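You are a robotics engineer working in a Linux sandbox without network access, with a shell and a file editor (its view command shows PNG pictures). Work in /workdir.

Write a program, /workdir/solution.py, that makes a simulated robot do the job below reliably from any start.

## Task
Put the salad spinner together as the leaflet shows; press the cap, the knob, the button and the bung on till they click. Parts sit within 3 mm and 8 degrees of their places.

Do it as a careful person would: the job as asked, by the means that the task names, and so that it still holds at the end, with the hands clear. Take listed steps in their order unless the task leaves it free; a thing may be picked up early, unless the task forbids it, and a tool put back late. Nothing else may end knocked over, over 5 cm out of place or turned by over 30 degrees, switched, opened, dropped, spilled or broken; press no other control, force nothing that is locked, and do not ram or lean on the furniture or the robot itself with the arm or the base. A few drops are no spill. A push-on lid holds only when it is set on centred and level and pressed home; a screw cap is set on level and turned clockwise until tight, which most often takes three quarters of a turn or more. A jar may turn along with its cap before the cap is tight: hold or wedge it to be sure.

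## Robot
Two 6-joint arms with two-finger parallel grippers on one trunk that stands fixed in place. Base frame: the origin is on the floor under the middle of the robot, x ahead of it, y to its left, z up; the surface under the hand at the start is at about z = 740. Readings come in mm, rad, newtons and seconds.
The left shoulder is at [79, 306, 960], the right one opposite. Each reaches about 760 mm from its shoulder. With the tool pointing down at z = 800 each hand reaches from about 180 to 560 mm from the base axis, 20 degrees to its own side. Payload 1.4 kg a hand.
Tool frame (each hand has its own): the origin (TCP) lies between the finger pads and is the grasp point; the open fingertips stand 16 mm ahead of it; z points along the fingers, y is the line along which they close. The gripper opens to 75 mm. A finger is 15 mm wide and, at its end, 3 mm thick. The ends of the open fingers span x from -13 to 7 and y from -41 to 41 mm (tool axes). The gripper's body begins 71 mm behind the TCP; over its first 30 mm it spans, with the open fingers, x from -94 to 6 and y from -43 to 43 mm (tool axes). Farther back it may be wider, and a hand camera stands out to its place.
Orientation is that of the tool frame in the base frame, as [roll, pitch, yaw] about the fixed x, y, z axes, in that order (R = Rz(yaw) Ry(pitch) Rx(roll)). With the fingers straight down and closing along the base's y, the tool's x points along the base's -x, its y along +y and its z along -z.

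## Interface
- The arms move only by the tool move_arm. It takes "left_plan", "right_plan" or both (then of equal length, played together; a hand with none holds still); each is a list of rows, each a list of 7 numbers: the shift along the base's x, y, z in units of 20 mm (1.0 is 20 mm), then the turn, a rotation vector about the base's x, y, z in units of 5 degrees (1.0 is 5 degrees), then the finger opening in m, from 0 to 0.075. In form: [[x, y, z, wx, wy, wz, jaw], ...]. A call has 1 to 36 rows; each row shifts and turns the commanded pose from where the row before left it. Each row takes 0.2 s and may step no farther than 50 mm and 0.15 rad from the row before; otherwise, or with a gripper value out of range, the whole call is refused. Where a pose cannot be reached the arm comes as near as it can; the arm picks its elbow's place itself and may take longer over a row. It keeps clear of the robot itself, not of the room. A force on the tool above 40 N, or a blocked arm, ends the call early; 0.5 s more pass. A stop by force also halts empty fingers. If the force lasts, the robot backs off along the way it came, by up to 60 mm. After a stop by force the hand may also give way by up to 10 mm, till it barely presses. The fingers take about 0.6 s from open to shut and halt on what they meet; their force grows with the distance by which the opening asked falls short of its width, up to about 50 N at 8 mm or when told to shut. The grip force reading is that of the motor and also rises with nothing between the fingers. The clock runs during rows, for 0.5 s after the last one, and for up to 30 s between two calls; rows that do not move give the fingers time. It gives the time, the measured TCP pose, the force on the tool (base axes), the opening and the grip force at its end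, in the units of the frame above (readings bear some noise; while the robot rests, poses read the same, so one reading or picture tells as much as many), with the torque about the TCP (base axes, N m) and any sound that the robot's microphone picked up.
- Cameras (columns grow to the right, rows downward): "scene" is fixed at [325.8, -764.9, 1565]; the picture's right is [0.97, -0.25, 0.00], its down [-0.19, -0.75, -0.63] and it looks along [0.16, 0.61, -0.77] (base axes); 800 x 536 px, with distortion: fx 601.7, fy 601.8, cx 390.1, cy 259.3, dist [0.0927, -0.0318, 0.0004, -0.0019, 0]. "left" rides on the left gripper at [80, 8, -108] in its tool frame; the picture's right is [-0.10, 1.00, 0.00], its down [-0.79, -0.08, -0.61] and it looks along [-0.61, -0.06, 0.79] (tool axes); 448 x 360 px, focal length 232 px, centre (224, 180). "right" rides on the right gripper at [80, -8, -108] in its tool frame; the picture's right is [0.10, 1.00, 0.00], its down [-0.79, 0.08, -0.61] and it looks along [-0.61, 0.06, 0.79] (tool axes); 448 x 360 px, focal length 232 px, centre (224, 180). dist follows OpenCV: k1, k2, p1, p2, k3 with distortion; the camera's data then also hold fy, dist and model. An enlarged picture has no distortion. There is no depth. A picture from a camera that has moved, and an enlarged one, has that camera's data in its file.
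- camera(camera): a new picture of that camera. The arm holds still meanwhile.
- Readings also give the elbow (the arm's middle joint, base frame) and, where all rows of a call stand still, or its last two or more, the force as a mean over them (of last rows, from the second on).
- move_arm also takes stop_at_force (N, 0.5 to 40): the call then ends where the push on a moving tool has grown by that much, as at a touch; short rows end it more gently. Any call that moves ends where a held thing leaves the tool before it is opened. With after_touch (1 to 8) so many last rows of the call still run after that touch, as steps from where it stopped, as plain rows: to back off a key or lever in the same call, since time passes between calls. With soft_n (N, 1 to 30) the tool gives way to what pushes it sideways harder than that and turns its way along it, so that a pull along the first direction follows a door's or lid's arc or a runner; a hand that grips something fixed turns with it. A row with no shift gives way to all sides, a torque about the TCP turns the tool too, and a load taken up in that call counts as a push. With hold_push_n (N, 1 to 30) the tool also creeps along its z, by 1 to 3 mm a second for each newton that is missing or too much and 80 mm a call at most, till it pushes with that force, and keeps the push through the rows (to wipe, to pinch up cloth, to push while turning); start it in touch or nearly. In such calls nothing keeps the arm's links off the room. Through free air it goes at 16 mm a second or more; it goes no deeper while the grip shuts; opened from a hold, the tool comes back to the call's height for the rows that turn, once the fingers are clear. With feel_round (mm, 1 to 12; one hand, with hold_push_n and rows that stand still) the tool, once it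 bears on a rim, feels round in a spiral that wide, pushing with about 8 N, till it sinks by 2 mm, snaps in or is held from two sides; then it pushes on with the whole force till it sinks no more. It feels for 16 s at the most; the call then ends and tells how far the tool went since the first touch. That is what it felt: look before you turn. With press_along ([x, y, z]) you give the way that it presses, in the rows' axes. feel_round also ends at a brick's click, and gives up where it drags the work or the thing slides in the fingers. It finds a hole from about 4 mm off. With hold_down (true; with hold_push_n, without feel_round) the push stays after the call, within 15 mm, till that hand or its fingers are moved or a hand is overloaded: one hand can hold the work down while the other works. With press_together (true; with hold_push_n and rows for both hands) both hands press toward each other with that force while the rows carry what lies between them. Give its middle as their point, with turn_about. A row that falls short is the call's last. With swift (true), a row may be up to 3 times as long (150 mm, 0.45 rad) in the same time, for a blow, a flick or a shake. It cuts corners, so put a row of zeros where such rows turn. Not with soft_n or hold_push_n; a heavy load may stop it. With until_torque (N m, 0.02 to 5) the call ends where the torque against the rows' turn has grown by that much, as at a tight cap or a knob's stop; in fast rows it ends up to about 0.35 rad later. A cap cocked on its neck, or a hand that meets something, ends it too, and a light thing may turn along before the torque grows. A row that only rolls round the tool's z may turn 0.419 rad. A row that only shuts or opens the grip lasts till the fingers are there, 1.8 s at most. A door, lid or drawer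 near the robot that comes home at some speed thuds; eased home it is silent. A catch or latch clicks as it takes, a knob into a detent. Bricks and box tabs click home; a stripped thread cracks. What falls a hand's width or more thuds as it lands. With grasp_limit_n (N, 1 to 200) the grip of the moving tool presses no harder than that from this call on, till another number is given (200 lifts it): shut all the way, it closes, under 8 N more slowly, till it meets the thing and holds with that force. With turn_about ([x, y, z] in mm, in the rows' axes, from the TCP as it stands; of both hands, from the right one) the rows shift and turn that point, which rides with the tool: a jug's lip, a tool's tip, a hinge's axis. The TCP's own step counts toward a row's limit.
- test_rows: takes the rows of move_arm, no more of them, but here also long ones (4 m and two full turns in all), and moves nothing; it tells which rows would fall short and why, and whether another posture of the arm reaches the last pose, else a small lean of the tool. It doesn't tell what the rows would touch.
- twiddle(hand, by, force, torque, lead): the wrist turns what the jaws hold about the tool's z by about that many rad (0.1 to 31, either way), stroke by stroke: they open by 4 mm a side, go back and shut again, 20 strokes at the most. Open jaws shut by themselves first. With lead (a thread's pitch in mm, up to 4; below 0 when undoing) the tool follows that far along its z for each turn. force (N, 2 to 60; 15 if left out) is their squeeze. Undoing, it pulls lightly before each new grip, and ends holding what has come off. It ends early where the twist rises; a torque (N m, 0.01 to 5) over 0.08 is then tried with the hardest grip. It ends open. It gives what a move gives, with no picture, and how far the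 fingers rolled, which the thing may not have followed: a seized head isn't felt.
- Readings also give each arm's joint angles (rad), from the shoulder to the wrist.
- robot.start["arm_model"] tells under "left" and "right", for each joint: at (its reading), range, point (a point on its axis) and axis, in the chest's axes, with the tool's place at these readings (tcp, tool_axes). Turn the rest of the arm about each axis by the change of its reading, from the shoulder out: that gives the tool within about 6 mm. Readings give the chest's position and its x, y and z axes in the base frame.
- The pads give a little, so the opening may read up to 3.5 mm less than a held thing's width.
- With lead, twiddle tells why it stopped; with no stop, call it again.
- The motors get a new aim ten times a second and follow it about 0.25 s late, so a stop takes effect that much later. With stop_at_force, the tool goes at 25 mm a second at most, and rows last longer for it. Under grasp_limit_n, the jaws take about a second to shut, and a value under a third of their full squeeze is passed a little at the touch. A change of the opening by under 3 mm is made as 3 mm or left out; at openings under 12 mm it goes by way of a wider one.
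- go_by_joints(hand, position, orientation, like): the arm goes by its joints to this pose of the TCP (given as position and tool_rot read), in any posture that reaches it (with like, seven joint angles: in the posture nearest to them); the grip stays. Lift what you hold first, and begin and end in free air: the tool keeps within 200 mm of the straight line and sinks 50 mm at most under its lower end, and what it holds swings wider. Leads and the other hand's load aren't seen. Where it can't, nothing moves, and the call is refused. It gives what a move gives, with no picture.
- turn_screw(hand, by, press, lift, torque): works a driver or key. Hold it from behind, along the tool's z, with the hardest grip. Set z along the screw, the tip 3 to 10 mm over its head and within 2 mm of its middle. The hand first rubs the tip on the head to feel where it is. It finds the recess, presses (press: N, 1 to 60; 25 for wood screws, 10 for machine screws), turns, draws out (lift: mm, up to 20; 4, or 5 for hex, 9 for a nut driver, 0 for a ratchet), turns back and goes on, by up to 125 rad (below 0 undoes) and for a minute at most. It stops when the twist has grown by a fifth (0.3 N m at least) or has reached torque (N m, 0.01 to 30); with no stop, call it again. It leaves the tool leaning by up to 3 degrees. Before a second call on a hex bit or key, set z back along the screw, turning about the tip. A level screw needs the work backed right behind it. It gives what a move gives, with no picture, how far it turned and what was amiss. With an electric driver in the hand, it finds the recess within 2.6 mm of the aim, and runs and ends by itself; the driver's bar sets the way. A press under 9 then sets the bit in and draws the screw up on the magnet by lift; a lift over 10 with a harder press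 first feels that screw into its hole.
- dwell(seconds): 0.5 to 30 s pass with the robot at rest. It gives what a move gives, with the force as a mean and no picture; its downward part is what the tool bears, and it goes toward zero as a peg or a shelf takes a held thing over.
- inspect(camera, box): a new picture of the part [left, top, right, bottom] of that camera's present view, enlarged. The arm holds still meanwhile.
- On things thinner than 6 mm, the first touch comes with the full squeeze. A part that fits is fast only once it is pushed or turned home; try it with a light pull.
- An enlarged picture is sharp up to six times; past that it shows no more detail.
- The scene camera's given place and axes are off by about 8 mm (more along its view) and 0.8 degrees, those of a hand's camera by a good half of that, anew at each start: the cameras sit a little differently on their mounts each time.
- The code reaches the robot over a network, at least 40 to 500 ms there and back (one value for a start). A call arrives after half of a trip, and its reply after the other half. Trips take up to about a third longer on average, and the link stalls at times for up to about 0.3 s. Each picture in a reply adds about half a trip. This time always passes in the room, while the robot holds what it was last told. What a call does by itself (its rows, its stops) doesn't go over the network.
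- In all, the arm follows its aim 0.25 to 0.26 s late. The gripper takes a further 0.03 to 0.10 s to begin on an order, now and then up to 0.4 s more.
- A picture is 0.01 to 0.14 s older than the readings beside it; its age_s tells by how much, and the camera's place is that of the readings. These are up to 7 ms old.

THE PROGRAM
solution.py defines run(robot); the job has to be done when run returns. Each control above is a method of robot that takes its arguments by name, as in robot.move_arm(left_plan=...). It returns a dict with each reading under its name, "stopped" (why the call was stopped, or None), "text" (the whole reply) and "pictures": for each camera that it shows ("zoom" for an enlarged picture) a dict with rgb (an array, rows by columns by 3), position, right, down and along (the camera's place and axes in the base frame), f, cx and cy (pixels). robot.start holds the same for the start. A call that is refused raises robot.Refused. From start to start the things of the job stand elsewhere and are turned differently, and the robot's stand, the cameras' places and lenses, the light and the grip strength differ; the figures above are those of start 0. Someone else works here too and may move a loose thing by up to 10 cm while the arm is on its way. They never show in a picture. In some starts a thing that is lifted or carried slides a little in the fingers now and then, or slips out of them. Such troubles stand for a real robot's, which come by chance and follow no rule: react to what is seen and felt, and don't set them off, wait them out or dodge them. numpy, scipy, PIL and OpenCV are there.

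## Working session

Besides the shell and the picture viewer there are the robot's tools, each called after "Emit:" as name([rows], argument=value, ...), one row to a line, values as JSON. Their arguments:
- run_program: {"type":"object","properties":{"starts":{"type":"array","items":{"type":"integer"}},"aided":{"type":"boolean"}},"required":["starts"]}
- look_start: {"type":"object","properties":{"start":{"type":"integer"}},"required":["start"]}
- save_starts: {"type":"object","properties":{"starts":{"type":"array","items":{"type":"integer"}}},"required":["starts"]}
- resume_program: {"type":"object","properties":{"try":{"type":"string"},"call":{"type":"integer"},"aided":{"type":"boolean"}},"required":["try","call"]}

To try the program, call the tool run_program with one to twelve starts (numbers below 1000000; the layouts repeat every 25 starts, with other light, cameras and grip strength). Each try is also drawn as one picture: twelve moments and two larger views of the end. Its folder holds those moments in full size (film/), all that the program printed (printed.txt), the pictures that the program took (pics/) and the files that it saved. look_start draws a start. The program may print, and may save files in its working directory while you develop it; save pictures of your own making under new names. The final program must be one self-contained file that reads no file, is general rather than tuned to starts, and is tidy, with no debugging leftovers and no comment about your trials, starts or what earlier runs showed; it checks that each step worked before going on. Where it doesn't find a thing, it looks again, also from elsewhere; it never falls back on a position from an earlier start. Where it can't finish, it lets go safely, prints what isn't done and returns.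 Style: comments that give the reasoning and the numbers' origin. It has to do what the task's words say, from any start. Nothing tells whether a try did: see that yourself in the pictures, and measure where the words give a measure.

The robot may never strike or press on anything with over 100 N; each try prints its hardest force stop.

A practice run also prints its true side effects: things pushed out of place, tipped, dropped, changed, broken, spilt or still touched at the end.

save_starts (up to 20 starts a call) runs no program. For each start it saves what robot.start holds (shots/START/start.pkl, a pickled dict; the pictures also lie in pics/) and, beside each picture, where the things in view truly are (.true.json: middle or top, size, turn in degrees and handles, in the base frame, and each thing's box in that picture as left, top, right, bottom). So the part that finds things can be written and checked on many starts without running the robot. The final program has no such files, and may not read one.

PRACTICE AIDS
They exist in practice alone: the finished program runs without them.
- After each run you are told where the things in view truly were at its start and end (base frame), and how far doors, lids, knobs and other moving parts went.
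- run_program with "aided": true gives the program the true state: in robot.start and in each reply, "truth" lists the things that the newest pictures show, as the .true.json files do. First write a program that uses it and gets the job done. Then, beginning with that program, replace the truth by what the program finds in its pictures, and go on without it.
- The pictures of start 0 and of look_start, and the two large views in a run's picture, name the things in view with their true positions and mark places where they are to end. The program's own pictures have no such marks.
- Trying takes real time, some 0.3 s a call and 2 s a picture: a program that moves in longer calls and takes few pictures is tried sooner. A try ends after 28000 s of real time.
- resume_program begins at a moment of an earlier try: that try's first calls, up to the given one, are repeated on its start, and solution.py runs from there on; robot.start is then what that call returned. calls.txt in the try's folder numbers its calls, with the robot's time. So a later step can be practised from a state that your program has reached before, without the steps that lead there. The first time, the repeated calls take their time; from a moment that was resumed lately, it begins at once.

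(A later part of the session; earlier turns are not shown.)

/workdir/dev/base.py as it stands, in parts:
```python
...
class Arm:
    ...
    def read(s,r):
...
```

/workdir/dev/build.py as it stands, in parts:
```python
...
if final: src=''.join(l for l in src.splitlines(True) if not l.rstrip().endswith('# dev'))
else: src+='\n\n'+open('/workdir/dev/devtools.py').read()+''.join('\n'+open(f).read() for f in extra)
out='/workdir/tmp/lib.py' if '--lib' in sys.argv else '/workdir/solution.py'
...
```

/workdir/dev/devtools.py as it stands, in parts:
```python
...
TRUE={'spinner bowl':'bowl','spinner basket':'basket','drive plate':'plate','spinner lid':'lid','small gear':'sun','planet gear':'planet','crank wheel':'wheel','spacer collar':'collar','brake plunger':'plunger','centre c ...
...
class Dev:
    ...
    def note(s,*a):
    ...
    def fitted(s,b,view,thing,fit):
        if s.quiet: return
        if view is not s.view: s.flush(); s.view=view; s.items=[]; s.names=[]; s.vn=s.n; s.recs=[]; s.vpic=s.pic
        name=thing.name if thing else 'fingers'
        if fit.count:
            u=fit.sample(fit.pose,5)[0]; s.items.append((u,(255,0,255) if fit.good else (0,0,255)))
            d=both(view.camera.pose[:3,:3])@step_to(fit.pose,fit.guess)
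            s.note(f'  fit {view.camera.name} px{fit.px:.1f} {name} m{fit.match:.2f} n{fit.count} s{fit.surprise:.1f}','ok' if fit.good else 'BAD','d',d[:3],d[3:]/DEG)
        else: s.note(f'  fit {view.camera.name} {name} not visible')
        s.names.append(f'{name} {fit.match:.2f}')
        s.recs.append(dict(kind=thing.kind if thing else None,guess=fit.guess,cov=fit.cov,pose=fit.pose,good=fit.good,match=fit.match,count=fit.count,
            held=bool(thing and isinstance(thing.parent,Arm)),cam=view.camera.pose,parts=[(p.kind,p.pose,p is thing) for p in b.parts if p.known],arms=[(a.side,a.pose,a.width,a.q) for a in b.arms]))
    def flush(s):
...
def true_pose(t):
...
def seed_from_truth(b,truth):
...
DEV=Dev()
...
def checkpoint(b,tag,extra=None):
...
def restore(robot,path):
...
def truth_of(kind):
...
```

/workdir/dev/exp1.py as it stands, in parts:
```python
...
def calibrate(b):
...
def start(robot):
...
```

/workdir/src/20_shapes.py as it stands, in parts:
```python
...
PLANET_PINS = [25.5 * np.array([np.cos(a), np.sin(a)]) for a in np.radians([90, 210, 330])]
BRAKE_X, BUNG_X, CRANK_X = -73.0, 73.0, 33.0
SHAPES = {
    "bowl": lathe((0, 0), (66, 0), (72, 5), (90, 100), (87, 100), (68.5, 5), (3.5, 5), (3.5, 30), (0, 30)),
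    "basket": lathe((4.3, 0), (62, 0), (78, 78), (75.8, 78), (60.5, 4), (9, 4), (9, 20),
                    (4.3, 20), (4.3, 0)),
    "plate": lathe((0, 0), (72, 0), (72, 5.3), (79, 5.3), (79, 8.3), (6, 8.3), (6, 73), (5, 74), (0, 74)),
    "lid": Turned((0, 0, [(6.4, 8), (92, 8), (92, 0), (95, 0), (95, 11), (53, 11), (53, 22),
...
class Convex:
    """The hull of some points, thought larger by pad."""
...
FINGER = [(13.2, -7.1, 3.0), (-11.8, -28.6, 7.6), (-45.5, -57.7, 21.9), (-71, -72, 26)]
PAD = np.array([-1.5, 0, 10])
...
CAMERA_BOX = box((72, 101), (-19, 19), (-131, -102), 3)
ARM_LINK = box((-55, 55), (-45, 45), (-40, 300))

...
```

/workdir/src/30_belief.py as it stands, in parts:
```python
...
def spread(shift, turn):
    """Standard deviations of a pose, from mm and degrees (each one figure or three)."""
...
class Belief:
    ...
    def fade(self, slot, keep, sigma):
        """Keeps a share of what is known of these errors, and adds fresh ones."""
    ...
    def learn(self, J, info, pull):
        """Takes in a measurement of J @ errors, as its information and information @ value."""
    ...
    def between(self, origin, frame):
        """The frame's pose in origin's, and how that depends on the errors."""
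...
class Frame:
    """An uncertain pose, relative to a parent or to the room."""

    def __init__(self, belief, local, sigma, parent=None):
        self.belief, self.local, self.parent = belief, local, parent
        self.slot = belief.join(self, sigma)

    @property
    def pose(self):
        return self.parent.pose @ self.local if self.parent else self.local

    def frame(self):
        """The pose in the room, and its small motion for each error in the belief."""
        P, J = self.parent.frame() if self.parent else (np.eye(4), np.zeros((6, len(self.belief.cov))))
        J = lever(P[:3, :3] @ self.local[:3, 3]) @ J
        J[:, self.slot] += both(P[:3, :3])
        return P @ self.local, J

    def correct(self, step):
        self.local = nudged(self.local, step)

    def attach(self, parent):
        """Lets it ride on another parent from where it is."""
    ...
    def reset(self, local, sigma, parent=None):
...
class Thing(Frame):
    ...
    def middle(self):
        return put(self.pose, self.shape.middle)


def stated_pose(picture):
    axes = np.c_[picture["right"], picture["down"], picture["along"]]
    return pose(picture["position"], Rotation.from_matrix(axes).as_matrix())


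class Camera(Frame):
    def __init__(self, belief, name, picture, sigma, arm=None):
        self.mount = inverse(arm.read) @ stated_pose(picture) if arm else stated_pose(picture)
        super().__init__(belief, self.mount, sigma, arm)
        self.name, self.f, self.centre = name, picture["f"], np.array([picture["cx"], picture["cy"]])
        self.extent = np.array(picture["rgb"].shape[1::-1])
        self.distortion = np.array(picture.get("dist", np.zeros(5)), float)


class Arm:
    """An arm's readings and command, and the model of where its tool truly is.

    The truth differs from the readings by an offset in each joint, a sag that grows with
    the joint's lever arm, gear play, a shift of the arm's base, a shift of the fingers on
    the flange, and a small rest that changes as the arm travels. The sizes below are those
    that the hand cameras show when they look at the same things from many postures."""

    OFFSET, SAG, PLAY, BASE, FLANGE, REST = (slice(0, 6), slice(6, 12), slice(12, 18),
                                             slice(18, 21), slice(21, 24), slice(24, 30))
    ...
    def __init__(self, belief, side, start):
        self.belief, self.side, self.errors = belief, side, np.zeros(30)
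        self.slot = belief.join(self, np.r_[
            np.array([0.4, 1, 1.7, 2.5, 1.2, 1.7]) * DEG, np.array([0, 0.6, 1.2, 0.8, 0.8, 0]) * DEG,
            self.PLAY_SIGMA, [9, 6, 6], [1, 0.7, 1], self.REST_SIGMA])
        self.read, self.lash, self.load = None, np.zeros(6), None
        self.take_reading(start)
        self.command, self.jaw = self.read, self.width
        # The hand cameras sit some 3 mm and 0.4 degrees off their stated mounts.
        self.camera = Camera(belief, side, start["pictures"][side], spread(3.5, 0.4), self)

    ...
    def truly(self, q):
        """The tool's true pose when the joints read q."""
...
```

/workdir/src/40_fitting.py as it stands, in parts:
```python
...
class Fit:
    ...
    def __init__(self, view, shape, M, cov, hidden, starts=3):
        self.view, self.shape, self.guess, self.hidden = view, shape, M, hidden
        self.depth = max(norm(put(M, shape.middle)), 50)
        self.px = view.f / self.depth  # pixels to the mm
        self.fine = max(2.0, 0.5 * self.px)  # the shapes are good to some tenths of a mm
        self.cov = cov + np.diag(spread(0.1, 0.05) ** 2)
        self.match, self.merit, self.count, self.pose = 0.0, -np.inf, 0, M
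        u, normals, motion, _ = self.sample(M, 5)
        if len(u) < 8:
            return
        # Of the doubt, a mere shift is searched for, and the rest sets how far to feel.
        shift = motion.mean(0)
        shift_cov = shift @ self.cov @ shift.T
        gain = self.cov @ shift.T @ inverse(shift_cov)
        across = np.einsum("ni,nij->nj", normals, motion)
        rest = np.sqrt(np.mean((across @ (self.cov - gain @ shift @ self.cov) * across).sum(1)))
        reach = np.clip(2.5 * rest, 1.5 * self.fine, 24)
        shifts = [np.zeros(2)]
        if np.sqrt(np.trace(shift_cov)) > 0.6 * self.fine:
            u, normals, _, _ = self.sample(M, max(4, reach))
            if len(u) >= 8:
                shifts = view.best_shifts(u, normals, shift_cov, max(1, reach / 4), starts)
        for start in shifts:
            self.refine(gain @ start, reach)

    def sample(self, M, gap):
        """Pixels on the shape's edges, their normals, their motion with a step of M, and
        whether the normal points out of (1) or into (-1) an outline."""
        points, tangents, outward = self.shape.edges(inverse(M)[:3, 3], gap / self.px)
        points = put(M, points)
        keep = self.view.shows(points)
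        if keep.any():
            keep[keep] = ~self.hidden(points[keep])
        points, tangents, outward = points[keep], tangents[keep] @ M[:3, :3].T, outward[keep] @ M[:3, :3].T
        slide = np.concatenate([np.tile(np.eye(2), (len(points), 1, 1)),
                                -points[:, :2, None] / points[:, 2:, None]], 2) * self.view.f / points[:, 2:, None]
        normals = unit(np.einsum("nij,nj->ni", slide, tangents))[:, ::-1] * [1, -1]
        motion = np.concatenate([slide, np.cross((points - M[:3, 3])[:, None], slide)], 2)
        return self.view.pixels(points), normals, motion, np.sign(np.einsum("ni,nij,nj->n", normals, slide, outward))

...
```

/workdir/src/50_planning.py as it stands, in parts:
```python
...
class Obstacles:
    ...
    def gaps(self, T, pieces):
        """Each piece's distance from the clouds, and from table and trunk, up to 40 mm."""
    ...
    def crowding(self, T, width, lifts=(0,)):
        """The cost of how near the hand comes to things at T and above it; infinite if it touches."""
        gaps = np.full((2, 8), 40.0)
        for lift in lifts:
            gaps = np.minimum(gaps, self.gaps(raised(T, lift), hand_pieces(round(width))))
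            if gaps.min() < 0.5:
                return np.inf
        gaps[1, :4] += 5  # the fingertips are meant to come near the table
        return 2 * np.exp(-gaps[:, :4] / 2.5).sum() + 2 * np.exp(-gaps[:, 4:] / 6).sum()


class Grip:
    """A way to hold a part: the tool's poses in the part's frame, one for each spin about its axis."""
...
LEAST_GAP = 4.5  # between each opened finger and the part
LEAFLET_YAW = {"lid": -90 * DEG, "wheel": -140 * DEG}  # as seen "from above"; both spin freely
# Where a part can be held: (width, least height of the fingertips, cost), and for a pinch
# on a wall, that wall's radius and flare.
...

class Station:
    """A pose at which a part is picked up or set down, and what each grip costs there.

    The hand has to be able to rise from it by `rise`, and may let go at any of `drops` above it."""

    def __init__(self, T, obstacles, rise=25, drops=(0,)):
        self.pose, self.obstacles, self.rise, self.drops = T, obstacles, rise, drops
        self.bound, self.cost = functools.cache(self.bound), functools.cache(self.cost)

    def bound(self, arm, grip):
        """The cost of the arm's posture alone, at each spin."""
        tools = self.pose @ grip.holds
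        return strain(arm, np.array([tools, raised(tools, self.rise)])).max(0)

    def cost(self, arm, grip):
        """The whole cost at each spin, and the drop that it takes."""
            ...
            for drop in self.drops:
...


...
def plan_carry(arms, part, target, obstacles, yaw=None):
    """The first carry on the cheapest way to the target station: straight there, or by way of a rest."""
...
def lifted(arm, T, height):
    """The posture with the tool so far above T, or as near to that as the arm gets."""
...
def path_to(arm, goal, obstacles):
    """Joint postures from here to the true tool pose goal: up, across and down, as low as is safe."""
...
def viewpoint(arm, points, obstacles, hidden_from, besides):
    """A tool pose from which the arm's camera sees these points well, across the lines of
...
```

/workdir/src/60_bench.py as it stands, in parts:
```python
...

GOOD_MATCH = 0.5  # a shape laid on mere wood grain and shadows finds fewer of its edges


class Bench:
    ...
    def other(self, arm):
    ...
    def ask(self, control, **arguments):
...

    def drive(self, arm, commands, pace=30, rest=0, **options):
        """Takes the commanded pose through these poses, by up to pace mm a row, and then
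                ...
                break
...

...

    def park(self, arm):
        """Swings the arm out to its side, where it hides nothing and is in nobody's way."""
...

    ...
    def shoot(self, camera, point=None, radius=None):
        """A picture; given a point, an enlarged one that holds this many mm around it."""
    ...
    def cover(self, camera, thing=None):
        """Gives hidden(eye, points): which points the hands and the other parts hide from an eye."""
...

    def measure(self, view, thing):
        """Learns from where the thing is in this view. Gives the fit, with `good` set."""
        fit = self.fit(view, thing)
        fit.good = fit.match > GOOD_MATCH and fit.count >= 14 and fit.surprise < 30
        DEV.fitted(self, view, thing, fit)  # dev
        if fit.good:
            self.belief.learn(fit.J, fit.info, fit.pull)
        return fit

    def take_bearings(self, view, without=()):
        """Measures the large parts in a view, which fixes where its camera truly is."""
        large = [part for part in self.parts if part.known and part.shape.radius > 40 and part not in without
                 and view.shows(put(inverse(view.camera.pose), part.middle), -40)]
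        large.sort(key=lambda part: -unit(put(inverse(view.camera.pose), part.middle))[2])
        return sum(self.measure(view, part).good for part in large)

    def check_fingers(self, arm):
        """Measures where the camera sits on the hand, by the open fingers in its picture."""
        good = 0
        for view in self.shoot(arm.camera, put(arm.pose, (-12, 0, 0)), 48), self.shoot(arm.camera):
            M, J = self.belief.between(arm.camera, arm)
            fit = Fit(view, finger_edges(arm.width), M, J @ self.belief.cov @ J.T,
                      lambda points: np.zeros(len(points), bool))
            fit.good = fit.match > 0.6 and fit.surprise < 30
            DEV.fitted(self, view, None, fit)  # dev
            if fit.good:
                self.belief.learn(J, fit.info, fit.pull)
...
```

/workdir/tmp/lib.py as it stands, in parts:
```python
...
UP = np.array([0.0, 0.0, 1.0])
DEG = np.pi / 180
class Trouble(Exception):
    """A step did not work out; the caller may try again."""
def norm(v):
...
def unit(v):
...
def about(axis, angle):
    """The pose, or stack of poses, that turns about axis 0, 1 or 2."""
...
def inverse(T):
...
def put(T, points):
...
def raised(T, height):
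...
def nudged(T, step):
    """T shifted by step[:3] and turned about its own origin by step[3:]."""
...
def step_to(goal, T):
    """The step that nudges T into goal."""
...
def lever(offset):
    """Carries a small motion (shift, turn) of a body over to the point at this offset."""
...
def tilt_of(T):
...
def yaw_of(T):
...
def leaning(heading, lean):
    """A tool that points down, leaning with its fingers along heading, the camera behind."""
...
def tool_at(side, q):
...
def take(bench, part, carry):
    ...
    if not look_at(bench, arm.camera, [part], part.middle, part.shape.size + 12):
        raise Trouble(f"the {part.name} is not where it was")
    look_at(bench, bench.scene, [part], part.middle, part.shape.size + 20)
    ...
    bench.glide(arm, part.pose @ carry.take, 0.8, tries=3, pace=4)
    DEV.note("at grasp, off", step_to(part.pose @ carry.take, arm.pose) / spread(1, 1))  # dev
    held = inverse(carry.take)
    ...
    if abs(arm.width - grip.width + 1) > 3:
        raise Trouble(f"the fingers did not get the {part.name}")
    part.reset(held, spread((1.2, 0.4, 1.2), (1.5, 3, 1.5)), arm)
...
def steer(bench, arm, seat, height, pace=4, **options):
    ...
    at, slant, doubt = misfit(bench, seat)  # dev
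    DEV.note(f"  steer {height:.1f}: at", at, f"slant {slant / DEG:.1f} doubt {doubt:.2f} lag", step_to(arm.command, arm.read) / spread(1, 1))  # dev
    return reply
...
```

View /workdir/tmp/m.png

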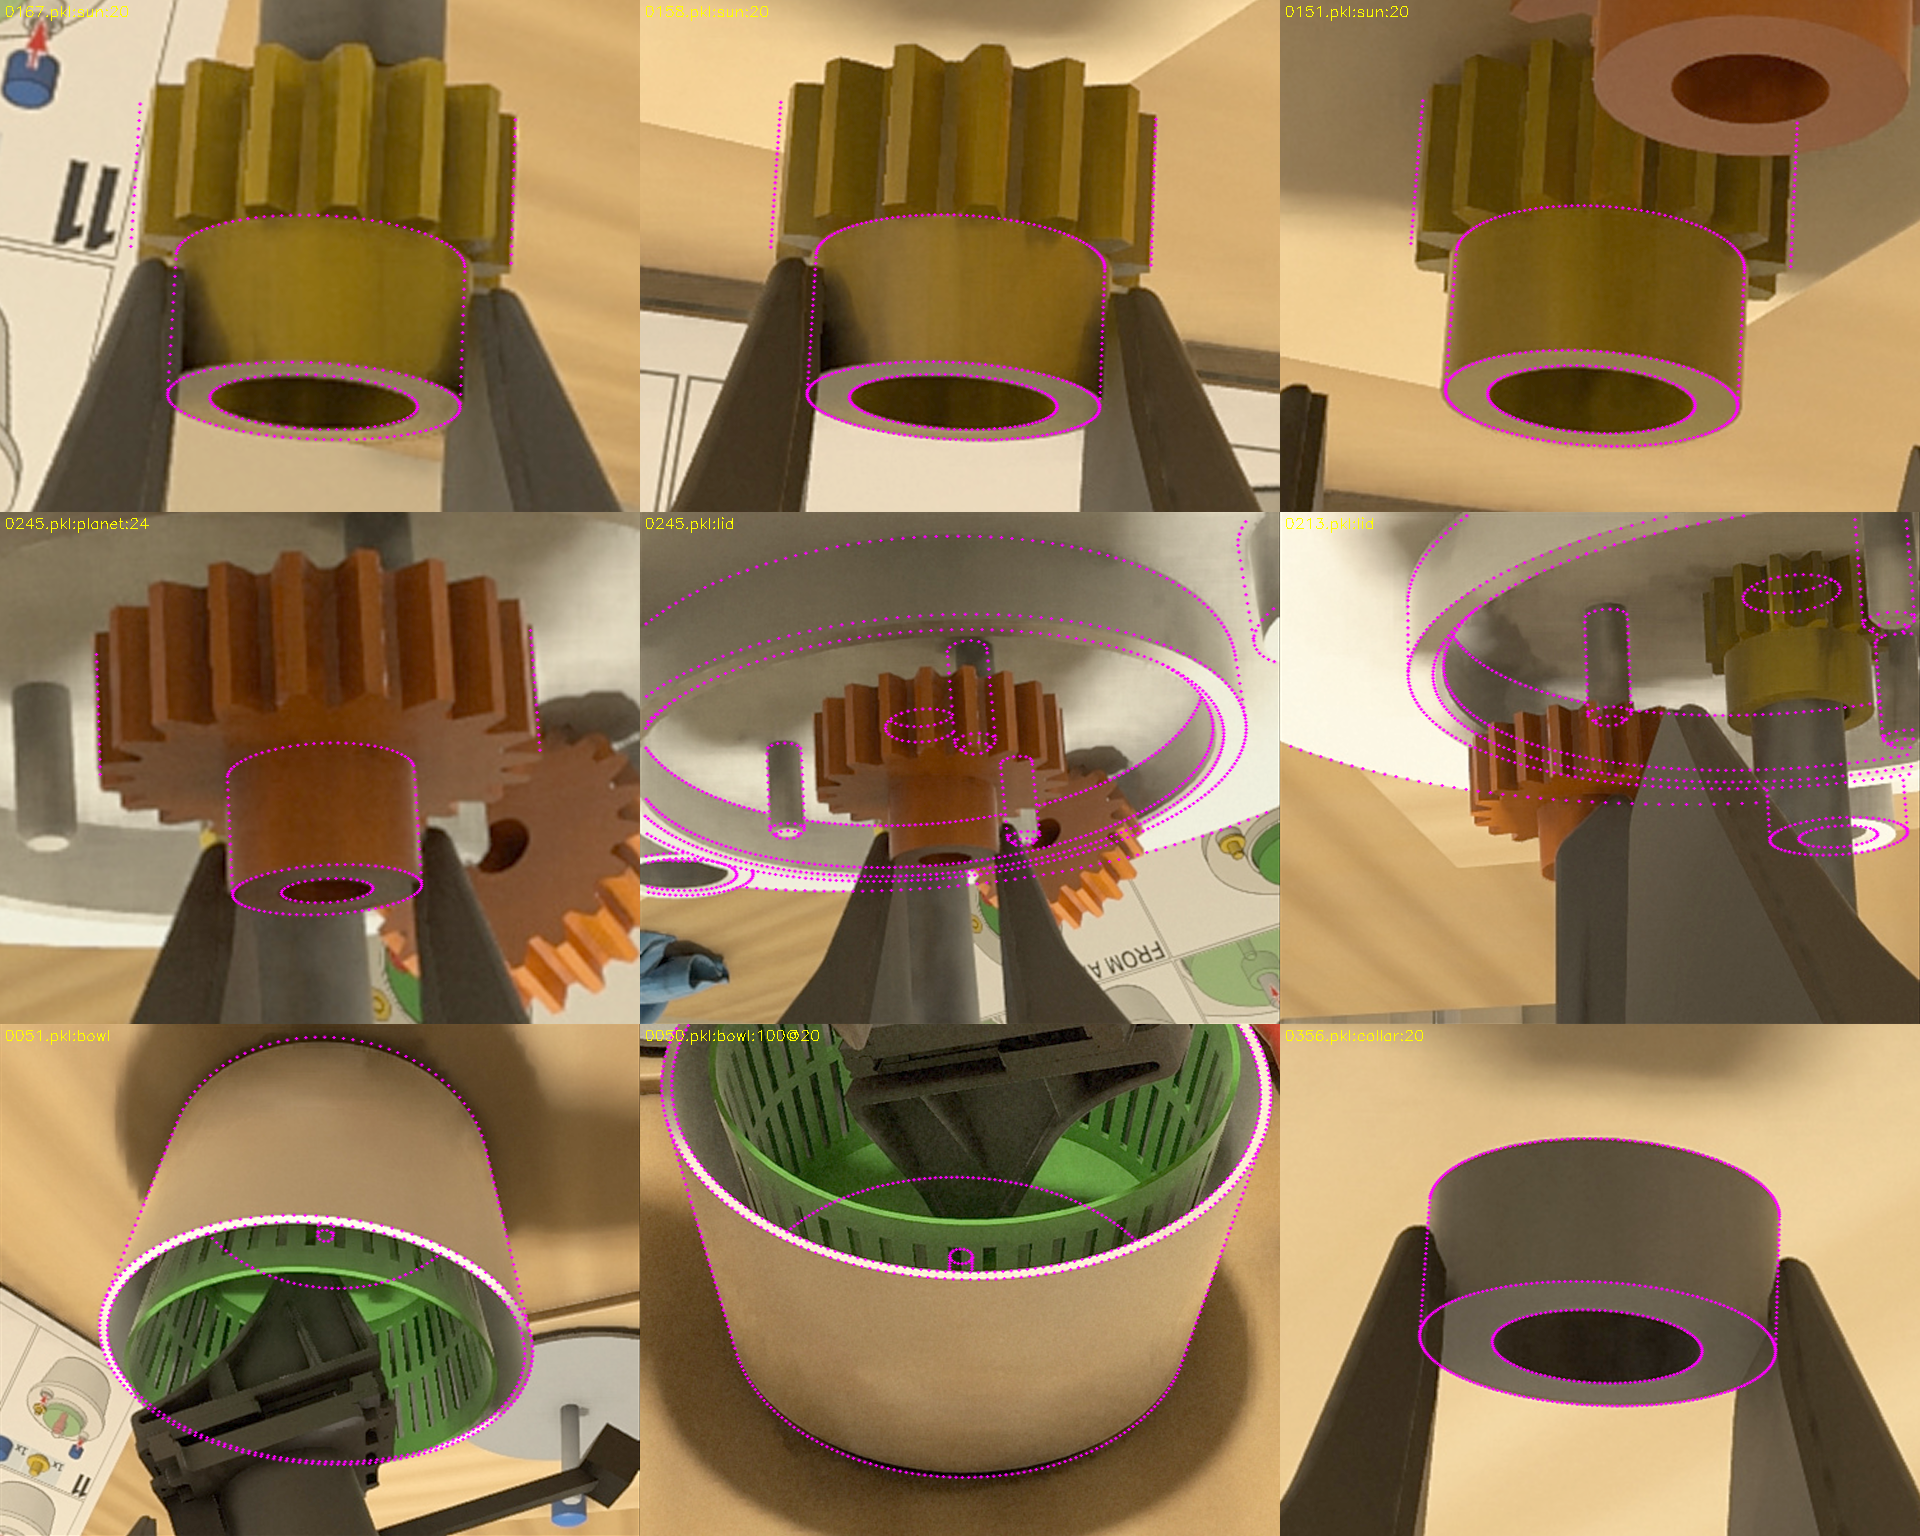

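```bash
cd /workdir; python3 - <<'EOF'
import re
def sub(f,a,b):
    s=open(f).read(); assert a in s,(f,a); open(f,'w').write(s.replace(a,b))
def cut(f,a,b,new):
    s=open(f).read(); i=s.index(a); j=s.index(b,i) if b else len(s); open(f,'w').write(s[:i]+new+s[j:])
sub('src/20_shapes.py','11.85','11.6'); sub('src/20_shapes.py','16.4','16.3')
# ---- belief
sub('src/30_belief.py','''        return put(self.pose, self.shape.middle)
''','''        return put(self.pose, self.shape.middle)

    def loosen(self, share=1.0):
        """Allows that it, and what it rides on, has been nudged."""
        if isinstance(self.parent, Arm):  # the pads hold it along y, but let it slide and swivel
            self.doubt(share * spread((2, 0.3, 2), (1.5, 6, 1.5)))
        elif self.parent:  # on its guide it has a few tenths of play, and spins
            self.doubt(share * spread((0.5, 0.5, 1), (0.7, 0.7, 7)))
        else:
            self.doubt(share * spread((2.5, 2.5, 0.3), (0.3, 0.3, 4)))
        if self.parent:
            self.parent.loosen(share)
''')
sub('src/30_belief.py','self.command, self.jaw = self.read, self.width','self.jaw = self.width  # the opening asked for')
sub('src/30_belief.py',"An arm's readings and command, and","An arm's readings, and")
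sub('src/30_belief.py','''    def correct(self, step):
        self.errors += step''','''    def loosen(self, share=1.0):
        """Allows that the tool is farther off than the model has it, as under a push."""
        self.belief.fade(slice(self.slot.start + self.REST.start, self.slot.stop), 1.0, 3 * share * self.REST_SIGMA)

    def correct(self, step):
        self.errors += step''')
sub('src/30_belief.py','''        self.distortion = np.array(picture.get("dist", np.zeros(5)), float)
''','''        self.distortion = np.array(picture.get("dist", np.zeros(5)), float)
''')
# ---- fitting
sub('src/40_fitting.py','''        self.match, self.merit, self.count, self.pose = 0.0, -np.inf, 0, M
''','''        self.match, self.merit, self.count, self.surprise, self.pose = 0.0, -np.inf, 0, 0.0, M
''')
sub('src/40_fitting.py','''    def sample(self, M, gap):''','''    @property
    def good(self):
        # A shape laid on mere wood grain and shadows finds a third of its edges at the most.
        return self.match > 0.5 and self.count >= 14 and self.surprise < 25

    def sample(self, M, gap):''')
# ---- bench
f='src/60_bench.py'
sub(f,'''GOOD_MATCH = 0.5  # a shape laid on mere wood grain and shadows finds fewer of its edges

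''','')
cut(f,'    def drive(','    def park(','''    def drive(self, arm, poses, pace=30, rest=0, **options):
        """Takes the tool from its present reading through these, by up to pace mm a row, and
        then stands still for rest rows. Gives the last reply."""
        poses = [arm.read, *poses]
        steps = np.array([step_to(b, a) for a, b in itertools.pairwise(poses)])
        marks = np.r_[0, np.cumsum(np.maximum(norm(steps[:, :3]) / pace, norm(steps[:, 3:]) / 0.13) + 1e-6)]
        count = int(np.ceil(marks[-1]))
        times = np.linspace(0, marks[-1], count + 1)[1:]
        if count > 3:  # the first and the last row go at a third of the pace
            times = np.interp(np.arange(1, count + 3), [0, 1, count + 1, count + 2],
                              [0, 1 / 3, marks[-1] - 1 / 3, marks[-1]])
        legs = np.minimum(np.searchsorted(marks, times), len(steps)) - 1
        poses = [arm.read] + [nudged(poses[i], steps[i] * (t - marks[i]) / (marks[i + 1] - marks[i]))
                              for i, t in zip(legs, times)]
        rows = [[*map(float, step_to(b, a) / spread(20, 5)), arm.jaw / 1000]
                for a, b in itertools.pairwise(poses + poses[-1:] * rest)]
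        for first in range(0, len(rows), 36):
            reply = self.ask("move_arm", **{arm.side + "_plan": rows[first:first + 36]}, **options)
            if arm.load and (arm.width < 0.8 or "left the tool" in reply["text"]):
                part, arm.load = arm.load, None
                part.lose()
                raise Trouble(f"the {part.name} slipped out of the fingers")
            if reply["stopped"] and not options or "out of reach" in reply["text"]:
                raise Trouble(f"the {arm.side} arm was stopped: {reply['stopped'] or 'out of reach'}")
        return reply

    def nudge(self, arm, step, pace=4, **options):
        return self.drive(arm, [nudged(arm.read, np.pad(step, (0, 6 - len(step))))], pace, **options)

    def travel(self, arm, goal, without=()):
        """Goes to a true tool pose, over whatever is in the way."""
        path = path_to(arm, goal, self.obstacles([arm.load, *without], [self.other(arm)]))
        self.drive(arm, [tool_at(arm.side, q) for q in path], 28 if arm.load else 42, rest=1)

    def glide(self, arm, goal, pace=12, within=0.0, tries=1):
        """Goes straight to a true tool pose nearby. Friction leaves the arm a mm or two off,
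        so each further try adds what is still missing."""
        for _ in range(tries):
            step = step_to(goal, arm.pose)
            if norm(step[:3]) < within and norm(step[3:]) < 1.2 * DEG * within:
                break
            self.nudge(arm, step, pace)

    def lift(self, arm, height, pace=10):
        self.drive(arm, [tool_at(arm.side, lifted(arm, arm.pose, h)) for h in (height / 2, height)], pace)

    def set_jaw(self, arm, opening, **options):
        arm.jaw = float(np.clip(opening, 0, 75))
        self.drive(arm, [arm.read], rest=1, **options)

''')
cut(f,'    def measure(','    def take_bearings(','''    def measure(self, view, thing):
        """Learns from where the thing is in this view; tells whether it was seen there."""
        fit = self.fit(view, thing)
        if fit.count >= 30 and (fit.match < 0.7 or fit.surprise > 10):
            # Perhaps it has been nudged: that is believed if it explains the picture better.
            before = self.belief.cov.copy()
            thing.loosen()
            if view.camera.parent:
                view.camera.parent.loosen()
            again = self.fit(view, thing)
            if again.good and again.match - fit.match > 0.07 - 0.004 * fit.surprise:
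                fit = again
                fit.loose = True  # dev
            else:
                self.belief.cov = before
        DEV.fitted(self, view, thing, fit)  # dev
        if fit.good:
            self.belief.learn(fit.J, fit.info, fit.pull)
        return fit.good

    def look_at(self, camera, things, point, radius):
        """Measures these things in one enlarged picture; gives those that were seen."""
        view = self.shoot(camera, point, radius)
        return [thing for thing in things if self.measure(view, thing)]

''')
sub(f,'self.measure(view, part).good for','self.measure(view, part) for')
sub(f,"            fit.good = fit.match > 0.6 and fit.surprise < 30\n","")
sub('src/30_belief.py','''    def loosen(self, share=1.0):
        """Allows that it,''','''    def lose(self):
        """It is no longer where it was thought to be; that place is kept as a hint."""
        self.attach(None)
        self.known = False

    def loosen(self, share=1.0):
        """Allows that it,''')
# ---- planning
f='src/50_planning.py'
cut(f,'# Where a part can be held','class Station','''# Where a part can be held: (width, least height of the fingertips, top of that stretch, cost),
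# and for a pinch on a wall, that wall's radius and flare.
HOLDS = {
    "bowl": [(3, 80, 100, 0, 84.8, 10.8 * DEG)],
    "basket": [(18, 8, 20, 0), (2.2, 60, 78, 3, 73.2, 11.6 * DEG)],
    "plate": [(12, 42, 73, 0)],
    "lid": [(5, 12.5, 22, 0, 50.5, 0)],
    "sun": [(18, 11, 19, 0)],
    "planet": [(14, 11, 19, 0), (29, 2, 10, 0.7)],
    "wheel": [(24, 26.2, 33, 0)],
    "collar": [(22, 1.5, 9, 0)],
    "knob": [(23, 27, 42, 0)],
    "cap": [(24, 2, 12, 0)],
    "plunger": [(12, 13, 23, 0)],
    "button": [(30, 8, 20, 0)],
    "bung": [(12.6, 11, 22, 0)],
}


def hand_across(lean, depth):
    """A tool that leans by this much against the z axis, its fingertips at height 0, and the
    axis through the middle of the fingers' lowest `depth` mm."""
    hand = leaning(0, lean) @ pose(-PAD)
    if abs(lean) > 75 * DEG:  # from the side, the pad's own point serves
        return raised(hand, 6)
    corners = put(hand, [(6, 0, -20), (6, 0, 16)] + [(x, 0, z) for z, x, _ in FINGER[:2]])
    outline = np.linspace(corners[:-1], corners[1:], 60).reshape(-1, 3)
    tip = outline[outline[:, 2] < outline[:, 2].min() + depth / 2]
    return pose(-np.array([(tip[:, 0].min() + tip[:, 0].max()) / 2, 0, tip[:, 2].min()])) @ hand


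@functools.cache
def grips_for(kind):
    """The fingers close square to the part's axis and lean by any angle; a lying part can
    also be taken by its two ends."""
    shape, grips = SHAPES[kind], []
    small = shape.radius < 20
    leans = [*range(-60, 71, 5), *range(80, 131, 10), *range(-130, -60, 10)] if small else range(-30, 51, 5)
    for (width, low, top, cost, *wall), lean in itertools.product(HOLDS[kind], leans):
        hand = hand_across(lean * DEG, min(top - low, 11))
        for radius, flare in (wall, np.negative(wall)) if wall else [(0, 0)]:
            grips.append(Grip(kind, pose((0, radius, low)) @ about(0, -flare) @ hand, width,
                              cost + 0.5 * min(lean / 45 - 0.3, 1.5, key=abs) ** 2))
        if small and abs(lean) >= 40 and top - low > 9.5:  # a shallower hold, for a part beside a board
            grips.append(Grip(kind, grips[-1].holds[0] @ pose(-2.5 * UP), width, grips[-1].cost + 2))
    if small:
        grips.append(Grip(kind, pose(shape.middle) @ about(0, np.pi / 2) @ pose(-PAD), shape.height, 2))
    return grips


''')
sub(f,'''        return 2 * np.exp(-gaps[:, :4] / 2.5).sum() + 2 * np.exp(-gaps[:, 4:] / 6).sum()''','''        blind = self.gaps(T, [SIGHT])[0, 0] < 0
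        return 2 * np.exp(-gaps[:, :4] / 2.5).sum() + 2 * np.exp(-gaps[:, 4:] / 6).sum() + 1.5 * blind''')
sub('src/20_shapes.py','ARM_LINK =','SIGHT = Convex([(x, y, z) for x, z, r in ((70, -90, 3), (14, -8, 7)) for y in (-r, r) for x in (x - r, x + r)])  # camera to pads\nARM_LINK =')
sub('dev/devtools.py',"'ok' if fit.good else 'BAD'","('LOOSE' if hasattr(fit,'loose') else 'ok') if fit.good else 'BAD'")
EOF
cat > src/80_handling.py <<'EOF'

# ======================================================================================
# Taking parts and fitting them
# ======================================================================================


class Seat:
    """Where a part goes: at `offset` on the pin, shaft or socket of `guide`.

    It first meets that guide `entry` mm above its seat and is clear of all at `rise`. It may
    be let go at any of `drops` above the seat, and slides down the rest of the way."""

    def __init__(self, part, guide, offset, entry, rise=None, drops=(0,), clicks=False):
        self.part, self.guide, self.offset = part, guide, pose(offset)
        self.entry, self.rise, self.drops, self.clicks = entry, rise or entry + 12, drops, clicks

    @property
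    def pose(self):
        return self.guide.pose @ self.offset

    def misfit(self):
        """How far the part is aside of the seat's axis and above the seat, and its slant."""
        M = inverse(self.pose) @ self.part.pose
        return norm(M[:2, 3]), M[2, 3], tilt_of(M)

    def doubt(self):
        """The standard deviation of the part's place across the axis."""
        belief = self.part.belief
        J = belief.between(self.guide, self.part)[1]
        J = lever(self.offset[:3, 3] - self.offset[:3, 3]) @ J
        return np.sqrt(np.linalg.eigvalsh((J @ belief.cov @ J.T)[:2, :2]).max())


def leaflet(bench):
    """The seats in the leaflet's order. The heights are those at which the parts come to rest."""
    bowl, basket, plate, lid, sun, wheel, collar, knob, cap, plunger, button, bung = map(bench.part, (
        "bowl", "basket", "plate", "lid", "sun", "wheel", "collar", "knob", "cap", "plunger", "button", "bung"))
    planets = [part for part in bench.parts if part.kind == "planet"]
    return [
        Seat(basket, bowl, (0, 0, 12), 18, 103, (0, 4, 8)),
        Seat(plate, basket, (0, 0, 73), 5, 30),
        Seat(lid, plate, (0, 0, 7.5), 58.5),
        Seat(sun, plate, (0, 0, 18.5), 55.5, drops=(2, 15, 30)),
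        *[Seat(planet, lid, (*at, 11), 16, drops=(1, 4, 8)) for planet, at in zip(planets, PLANET_PINS)],
        Seat(wheel, plate, (0, 0, 18.5), 55.5, drops=(1, 4)),
        Seat(collar, plate, (0, 0, 51.5), 22.5, drops=(2, 6)),
        Seat(cap, plate, (0, 0, 60.5), 13.5, clicks=True),
        Seat(knob, wheel, (CRANK_X, 0, 25), 16, clicks=True),
        Seat(plunger, lid, (BRAKE_X, 0, 0.8), 24.2, drops=(13,)),
        Seat(button, lid, (BRAKE_X, 0, 12), 13, clicks=True),
        Seat(bung, lid, (BUNG_X, 0, 12), 6, clicks=True),
    ]


def take(bench, part, carry):
    """Picks the part up with the carry's grip, looking again as the hand comes nearer."""
    arm, grip = carry.arm, carry.grip
    bench.park(bench.other(arm))
    obstacles = bench.obstacles([part])
    gap = min((9, 6.5, LEAST_GAP), key=lambda gap: obstacles.crowding(
        part.pose @ carry.take, grip.width + 2 * gap, (0, 15)) - 0.2 * gap)
    arm.jaw = grip.width + 2 * gap
    over = max(put(part.pose, part.shape.cloud)[:, 2].max() + 30 - (part.pose @ carry.take)[2, 3], 25)
    bench.travel(arm, arm.truly(lifted(arm, part.pose @ carry.take, over)))
    bench.take_bearings(bench.shoot(arm.camera), [part])
    seen = bench.look_at(arm.camera, [part], part.middle, part.shape.size + 12)
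    if not seen + bench.look_at(bench.scene, [part], part.middle, part.shape.size + 20):
        part.lose()
        raise Trouble(f"the {part.name} is not where it was")
    bench.glide(arm, raised(part.pose @ carry.take, 11))
    if not bench.look_at(arm.camera, [part], part.middle, part.shape.size + 8):
        part.lose()
        raise Trouble(f"the {part.name} is not between the fingers")
    bench.glide(arm, raised(part.pose @ carry.take, 4), 6)
    bench.glide(arm, part.pose @ carry.take, 4, within=1.0, tries=4)
    DEV.note("at grasp, off", step_to(part.pose @ carry.take, arm.pose) / spread(1, 1))  # dev
    # The fingers centre the part between them; along them it stays where it was seen.
    held = inverse(carry.take)
    centre = put(inverse(arm.pose) @ part.pose @ carry.take, PAD) - PAD
    held[[0, 2], 3] += centre[[0, 2]]
    bench.set_jaw(arm, 0)
    if abs(arm.width - grip.width + 1) > 3:
        raise Trouble(f"the fingers did not get the {part.name}")
    part.reset(held, spread((1.2, 0.4, 1.2), (1.5, 3, 1.5)), arm)
    arm.load = part
    bench.lift(arm, 22, 8)
    bench.look_at(arm.camera, [part], part.middle, part.shape.size + 8)
    DEV.note("in hand", step_to(part.local, inverse(carry.take)) / spread(1, 1))  # dev


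class Fitting:
    """One go at setting the held part on its seat."""

    def __init__(self, bench, seat, carry):
        self.bench, self.seat, self.carry, self.arm, self.part = bench, seat, carry, carry.arm, seat.part
        self.cameras = [self.arm.camera, bench.scene]

    @property
    def height(self):
        return self.seat.misfit()[1]

    def look(self):
        """Measures the part and its guide from all cameras at hand; gives what was seen."""
        seat, lid = self.seat, self.bench.part("lid")
        things = list(dict.fromkeys(([lid] if lid.parent else []) + [seat.guide, self.part]))
        mouth = (self.part.middle + put(seat.pose, UP * seat.entry)) / 2
        seen = {thing for camera in self.cameras
                for thing in self.bench.look_at(camera, things, mouth, self.part.shape.size + 18)}
        DEV.at("seen", seat)  # dev
        return seen

    def call_helper(self):
        """Brings the other hand's camera round, to look across this one's line of sight."""
        bench, helper = self.bench, self.bench.other(self.arm)
        if helper.camera not in self.cameras:
            points = put(self.part.pose, self.part.shape.cloud[::7] * [1.05, 1.05, 1])
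            spot = viewpoint(helper, points, bench.obstacles(arms=[self.arm]), bench.cover(helper.camera, self.part),
                             [unit(self.part.middle - self.arm.camera.pose[:3, 3])])
            if spot is not None:
                helper.jaw = 75
                bench.travel(helper, spot)
                bench.take_bearings(bench.shoot(helper.camera), [self.part])
                self.cameras.append(helper.camera)

    def steer(self, height, pace=4):
        """Moves the part towards this height on its seat's axis. Gives the step asked of the
        tool, less what it went: the joints' springs hold that much more than before."""
        part, T, before = self.part.pose, self.seat.pose, self.arm.read
        turn = np.cross(part[:3, 2], T[:3, 2])
        if norm(turn) < 1.0 * DEG:  # the wrist's friction would swallow so small a turn
            turn[:] = 0
        step = lever(self.arm.pose[:3, 3] - part[:3, 3]) @ np.r_[put(T, UP * height) - part[:3, 3], turn]
        self.reply = self.bench.nudge(self.arm, step, pace)
        DEV.at(f"steer {height:.1f}", self.seat)  # dev
        return step - step_to(self.arm.read, before)

    def push(self, goal, force, stride):
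        """Goes down the axis in strides until the part is at the goal height, clicks or pushes
        back with this force. Gives the stored step, whose reverse takes the push off."""
        stored = np.zeros(6)
        for _ in range(30):
            stored += self.steer(max(self.height - stride, goal - 0.7))
            if self.height < goal or self.arm.force[2] > force or stored[2] < -force or "click" in self.reply["text"]:
                break
        return stored

    def enter(self):
        """Feeds the part onto its guide."""
        seat, bench = self.seat, self.bench
        inside = max(seat.entry - 5, 1.5)
        for attempt in range(5):
            self.steer(seat.entry + 4, 10)
            self.look()
            if attempt or seat.doubt() > 0.4:
                self.call_helper()
                self.look()
            self.steer(seat.entry + 2.5)
            if len(self.look() & {self.part, seat.guide}) < 2:
                raise Trouble(f"the {self.part.name} or its place is not to be seen")
            for _ in range(3):
                if seat.misfit()[0] > 0.8:
                    self.steer(seat.entry + 2)
            stored = self.push(inside, 7, 2)
            if self.height > inside:
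                self.jostled()
                if self.height > seat.entry - 2 and attempt % 2:
                    bench.nudge(self.arm, -stored)
                    bench.drive(self.arm, [self.arm.read], hold_push_n=5, feel_round=3, press_along=[0, 0, -1])
                    stored[:] = 0
                    self.jostled()
            if self.height < seat.entry - 2.5 and seat.misfit()[0] < 2:
                return stored
            DEV.note("ENTRY FAILED")  # dev
            bench.nudge(self.arm, UP * 4 - stored[:3])
        raise Trouble(f"the {self.part.name} does not go onto its place")

    def jostled(self):
        """Looks again after a touch, which may have moved the part in the fingers, or the work."""
        self.part.loosen(0.5)
        self.seat.guide.loosen(0.4)
        self.look()

    def run(self):
        bench, seat, arm, part, carry = self.bench, self.seat, self.arm, self.part, self.carry
        bench.travel(arm, raised(seat.pose @ carry.leave @ inverse(carry.take) @ inverse(part.local), seat.rise))
        part.loosen(0.7)
        bench.take_bearings(bench.shoot(arm.camera), [part])
        self.look()
        stored = self.enter()
        checkpoint(bench, "on_" + part.kind)  # dev
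        if seat.clicks:
            stored += self.push(-8, 30, 2.5)
            self.jostled()
        else:
            stored += self.push(carry.drop + 1, 7, 7)
        if arm.force[2] > 3:
            bench.nudge(arm, -stored)
        at = inverse(seat.pose) @ part.pose
        arm.load = None
        bench.set_jaw(arm, carry.grip.width + 2 * LEAST_GAP - 1)
        part.reset(seat.offset @ about(2, yaw_of(at)), spread((0.4, 0.4, 1.5), (0.7, 0.7, 3)), seat.guide)
        seat.guide.loosen(0.4)
        bench.lift(arm, seat.rise - carry.drop + 5)
        self.look()
EOF
cat >> dev/devtools.py <<'EOF'
def _at(tag,seat):
    M=inverse(seat.pose)@seat.part.pose
    DEV.note(' ',tag,'at',seat.pose[:3,:3]@M[:3,3],f'slant {tilt_of(M)/DEG:.1f} doubt {seat.doubt():.2f}')
DEV.at=_at
EOF
cat > dev/exp2.py <<'EOF'
exec(open('/workdir/dev/exp1.py').read().split('def run(')[0])
RESUME=None; STOP=None
def reseed(b,p):
    b.park(b.arms[0]); b.park(b.arms[1]); b.shoot(b.scene)
    for t in DEV.newest:
        if TRUE.get(t['name'])==p.kind and not any(q.known and q.kind==p.kind and norm(q.middle-t['centre'])<12 for q in b.parts):
            p.reset(true_pose(t),spread((3,3,.15),(.1,.1,2))); p.known=True; DEV.note('reseed',t); return
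def run(robot):
    if RESUME: b,first=restore(robot,RESUME)
    else:
        first=0
        b=start(robot); calibrate(b); seed_from_truth(b,DEV.newest)
        if not b.boards[1].known:
            B=b.boards[0].local; b.boards[1].local=pose((0,556*np.sign(b.part('bowl').pose[1,3]-B[1,3]),0))@B; b.boards[1].known=True
    try:
        for i,seat in enumerate(leaflet(b)):
            p=seat.part
            if i<first or p.kind in('knob','plunger'): continue
            checkpoint(b,p.kind,i)
            for attempt in range(3):
                if not p.known: reseed(b,p)
                ob=b.obstacles([p]); st=Station(seat.pose,ob,seat.rise,seat.drops)
                c=plan_carry(b.arms,p,st,ob,LEAFLET_YAW.get(p.kind))
                DEV.note('=====',p.name,c.arm.side,'lean',round(np.degrees(np.arctan2(-c.take[2,0],-c.take[2,2]))),'w',c.grip.width,'drop',c.drop,'cost',round(c.cost,1))
                try: take(b,p,c); Fitting(b,seat,c).run(); break
                except Trouble as e:
                    DEV.note('TROUBLE',e)
                    if attempt==2 or c.arm.load: raise
                    b.set_jaw(c.arm,c.grip.width+12); b.lift(c.arm,30)
            DEV.note('truth',truth_of(p.kind),truth_of('bowl'))
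            if p.kind==STOP: break
    finally: DEV.flush()
EOF
cat > dev/lg.sh <<'EOF'
#!/bin/bash
# lg.sh run from to [width]: log lines by call number
d=$(ls -d /workdir/runs/$1* | tail -1); awk -v a=$2 -v b=$3 '{n=substr($1,2)+0; if(n>=a&&n<=b) print}' $d/log.txt | sed -E 's/^\[([0-9]+) [^]]*\]/\1/; s/ +/ /g; s/\[ /[/g; s/ \]/]/g; s/([0-9]\.[0-9])[0-9]/\1/g; s/ $//' | cut -c1-${4:-170}
EOF
python3 dev/build.py dev/exp2.py
```

```text
/workdir/solution.py 1537 lines
```

Emit:
run_program(starts=[26], aided=true)

```text
start 26: the program crashed; ended at 312 s after 214 calls; force stops 0; side effects: sp planet0 is still touched; picture: runs/016_start26/film.png
truly, at the start (base frame, mm): spinner bowl middle [508.0, 40.0, 790.0], turned -90.0 degrees; spinner basket middle [586.0, 380.0, 787.0], turned -90.0 degrees; drive plate middle [430.0, 256.0, 785.0], turned -90.0 degrees; spinner lid middle [570.0, -283.0, 761.0], turned -90.0 degrees; small gear middle [617.0, -115.0, 757.0], turned 20.0 degrees; planet gear middle [573.0, -128.0, 757.0], turned -90.0 degrees; planet gear middle [498.0, -118.0, 757.0], turned -8.0 degrees; planet gear middle [428.0, -91.0, 757.0], turned 43.0 degrees; crank wheel middle [386.0, -325.0, 768.0], turned 119.0 degrees; spacer collar middle [433.0, -208.0, 752.0], turned -90.0 degrees; brake plunger middle [623.0, 69.0, 751.0], turned 112.0 degrees; centre cap middle [373.0, -142.0, 755.0], turned -52.0 degrees; crank knob middle [638.0, 160.0, 754.0], turned -140.0 degrees; brake button middle [453.0, 428.0, 759.0], turned -90.0 degrees; bung middle [367.0, 460.0, 759.0], turned -176.0 degrees; gear board middle [508.0, -238.0, 744.0], turned -90.0 degrees
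truly, at the end (base frame, mm): drive plate middle [509.0, 40.0, 862.0], turned -111.0 degrees; spinner lid middle [508.0, 41.0, 846.0], turned -91.0 degrees; small gear middle [509.0, 40.0, 854.0], turned 38.0 degrees; planet gear middle [533.0, 39.0, 872.0], turned -102.0 degrees; planet gear middle [498.0, -118.0, 757.0], turned -8.0 degrees; planet gear middle [428.0, -91.0, 757.0], turned 43.0 degrees; crank wheel middle [386.0, -325.0, 768.0], turned 119.0 degrees; spacer collar middle [433.0, -208.0, 752.0], turned -90.0 degrees; brake plunger middle [623.0, 69.0, 751.0], turned 112.0 degrees; centre cap middle [373.0, -142.0, 755.0], turned -52.0 degrees; crank knob middle [638.0, 160.0, 754.0], turned -140.0 degrees; brake button middle [453.0, 428.0, 759.0], turned -90.0 degrees; bung middle [367.0, 460.0, 759.0], turned -176.0 degrees; basket board middle [508.0, 318.0, 744.0], turned -90.0 degrees; spinner leaflet middle [824.0, -36.0, 873.0], turned -80.0 degrees; gear board middle [508.0, -238.0, 744.0], turned -90.0 degrees
Traceback (most recent call last):
  File "solution.py", line 1530, in run
    try: take(b,p,c); Fitting(b,seat,c).run(); break
                      ~~~~~~~~~~~~~~~~~~~~~^^
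  File "solution.py", line 1399, in run
    stored = self.enter()
  File "solution.py", line 1365, in enter
    self.call_helper()
    ~~~~~~~~~~~~~~~~^^
  File "solution.py", line 1331, in call_helper
    bench.travel(helper, spot)
    ~~~~~~~~~~~~^^^^^^^^^^^^^^
  File "solution.py", line 1095, in travel
    self.drive(arm, [tool_at(arm.side, q) for q in path], 28 if arm.load else 42, rest=1)
    ~~~~~~~~~~^^^^^^^^^^^^^^^^^^^^^^^^^^^^^^^^^^^^^^^^^^^^^^^^^^^^^^^^^^^^^^^^^^^^^^^^^^^
  File "solution.py", line 1086, in drive
    raise Trouble(f"the {arm.side} arm was stopped: {reply['stopped'] or 'out of reach'}")
<run_path>.Trouble: the left arm was stopped: out of reach
```

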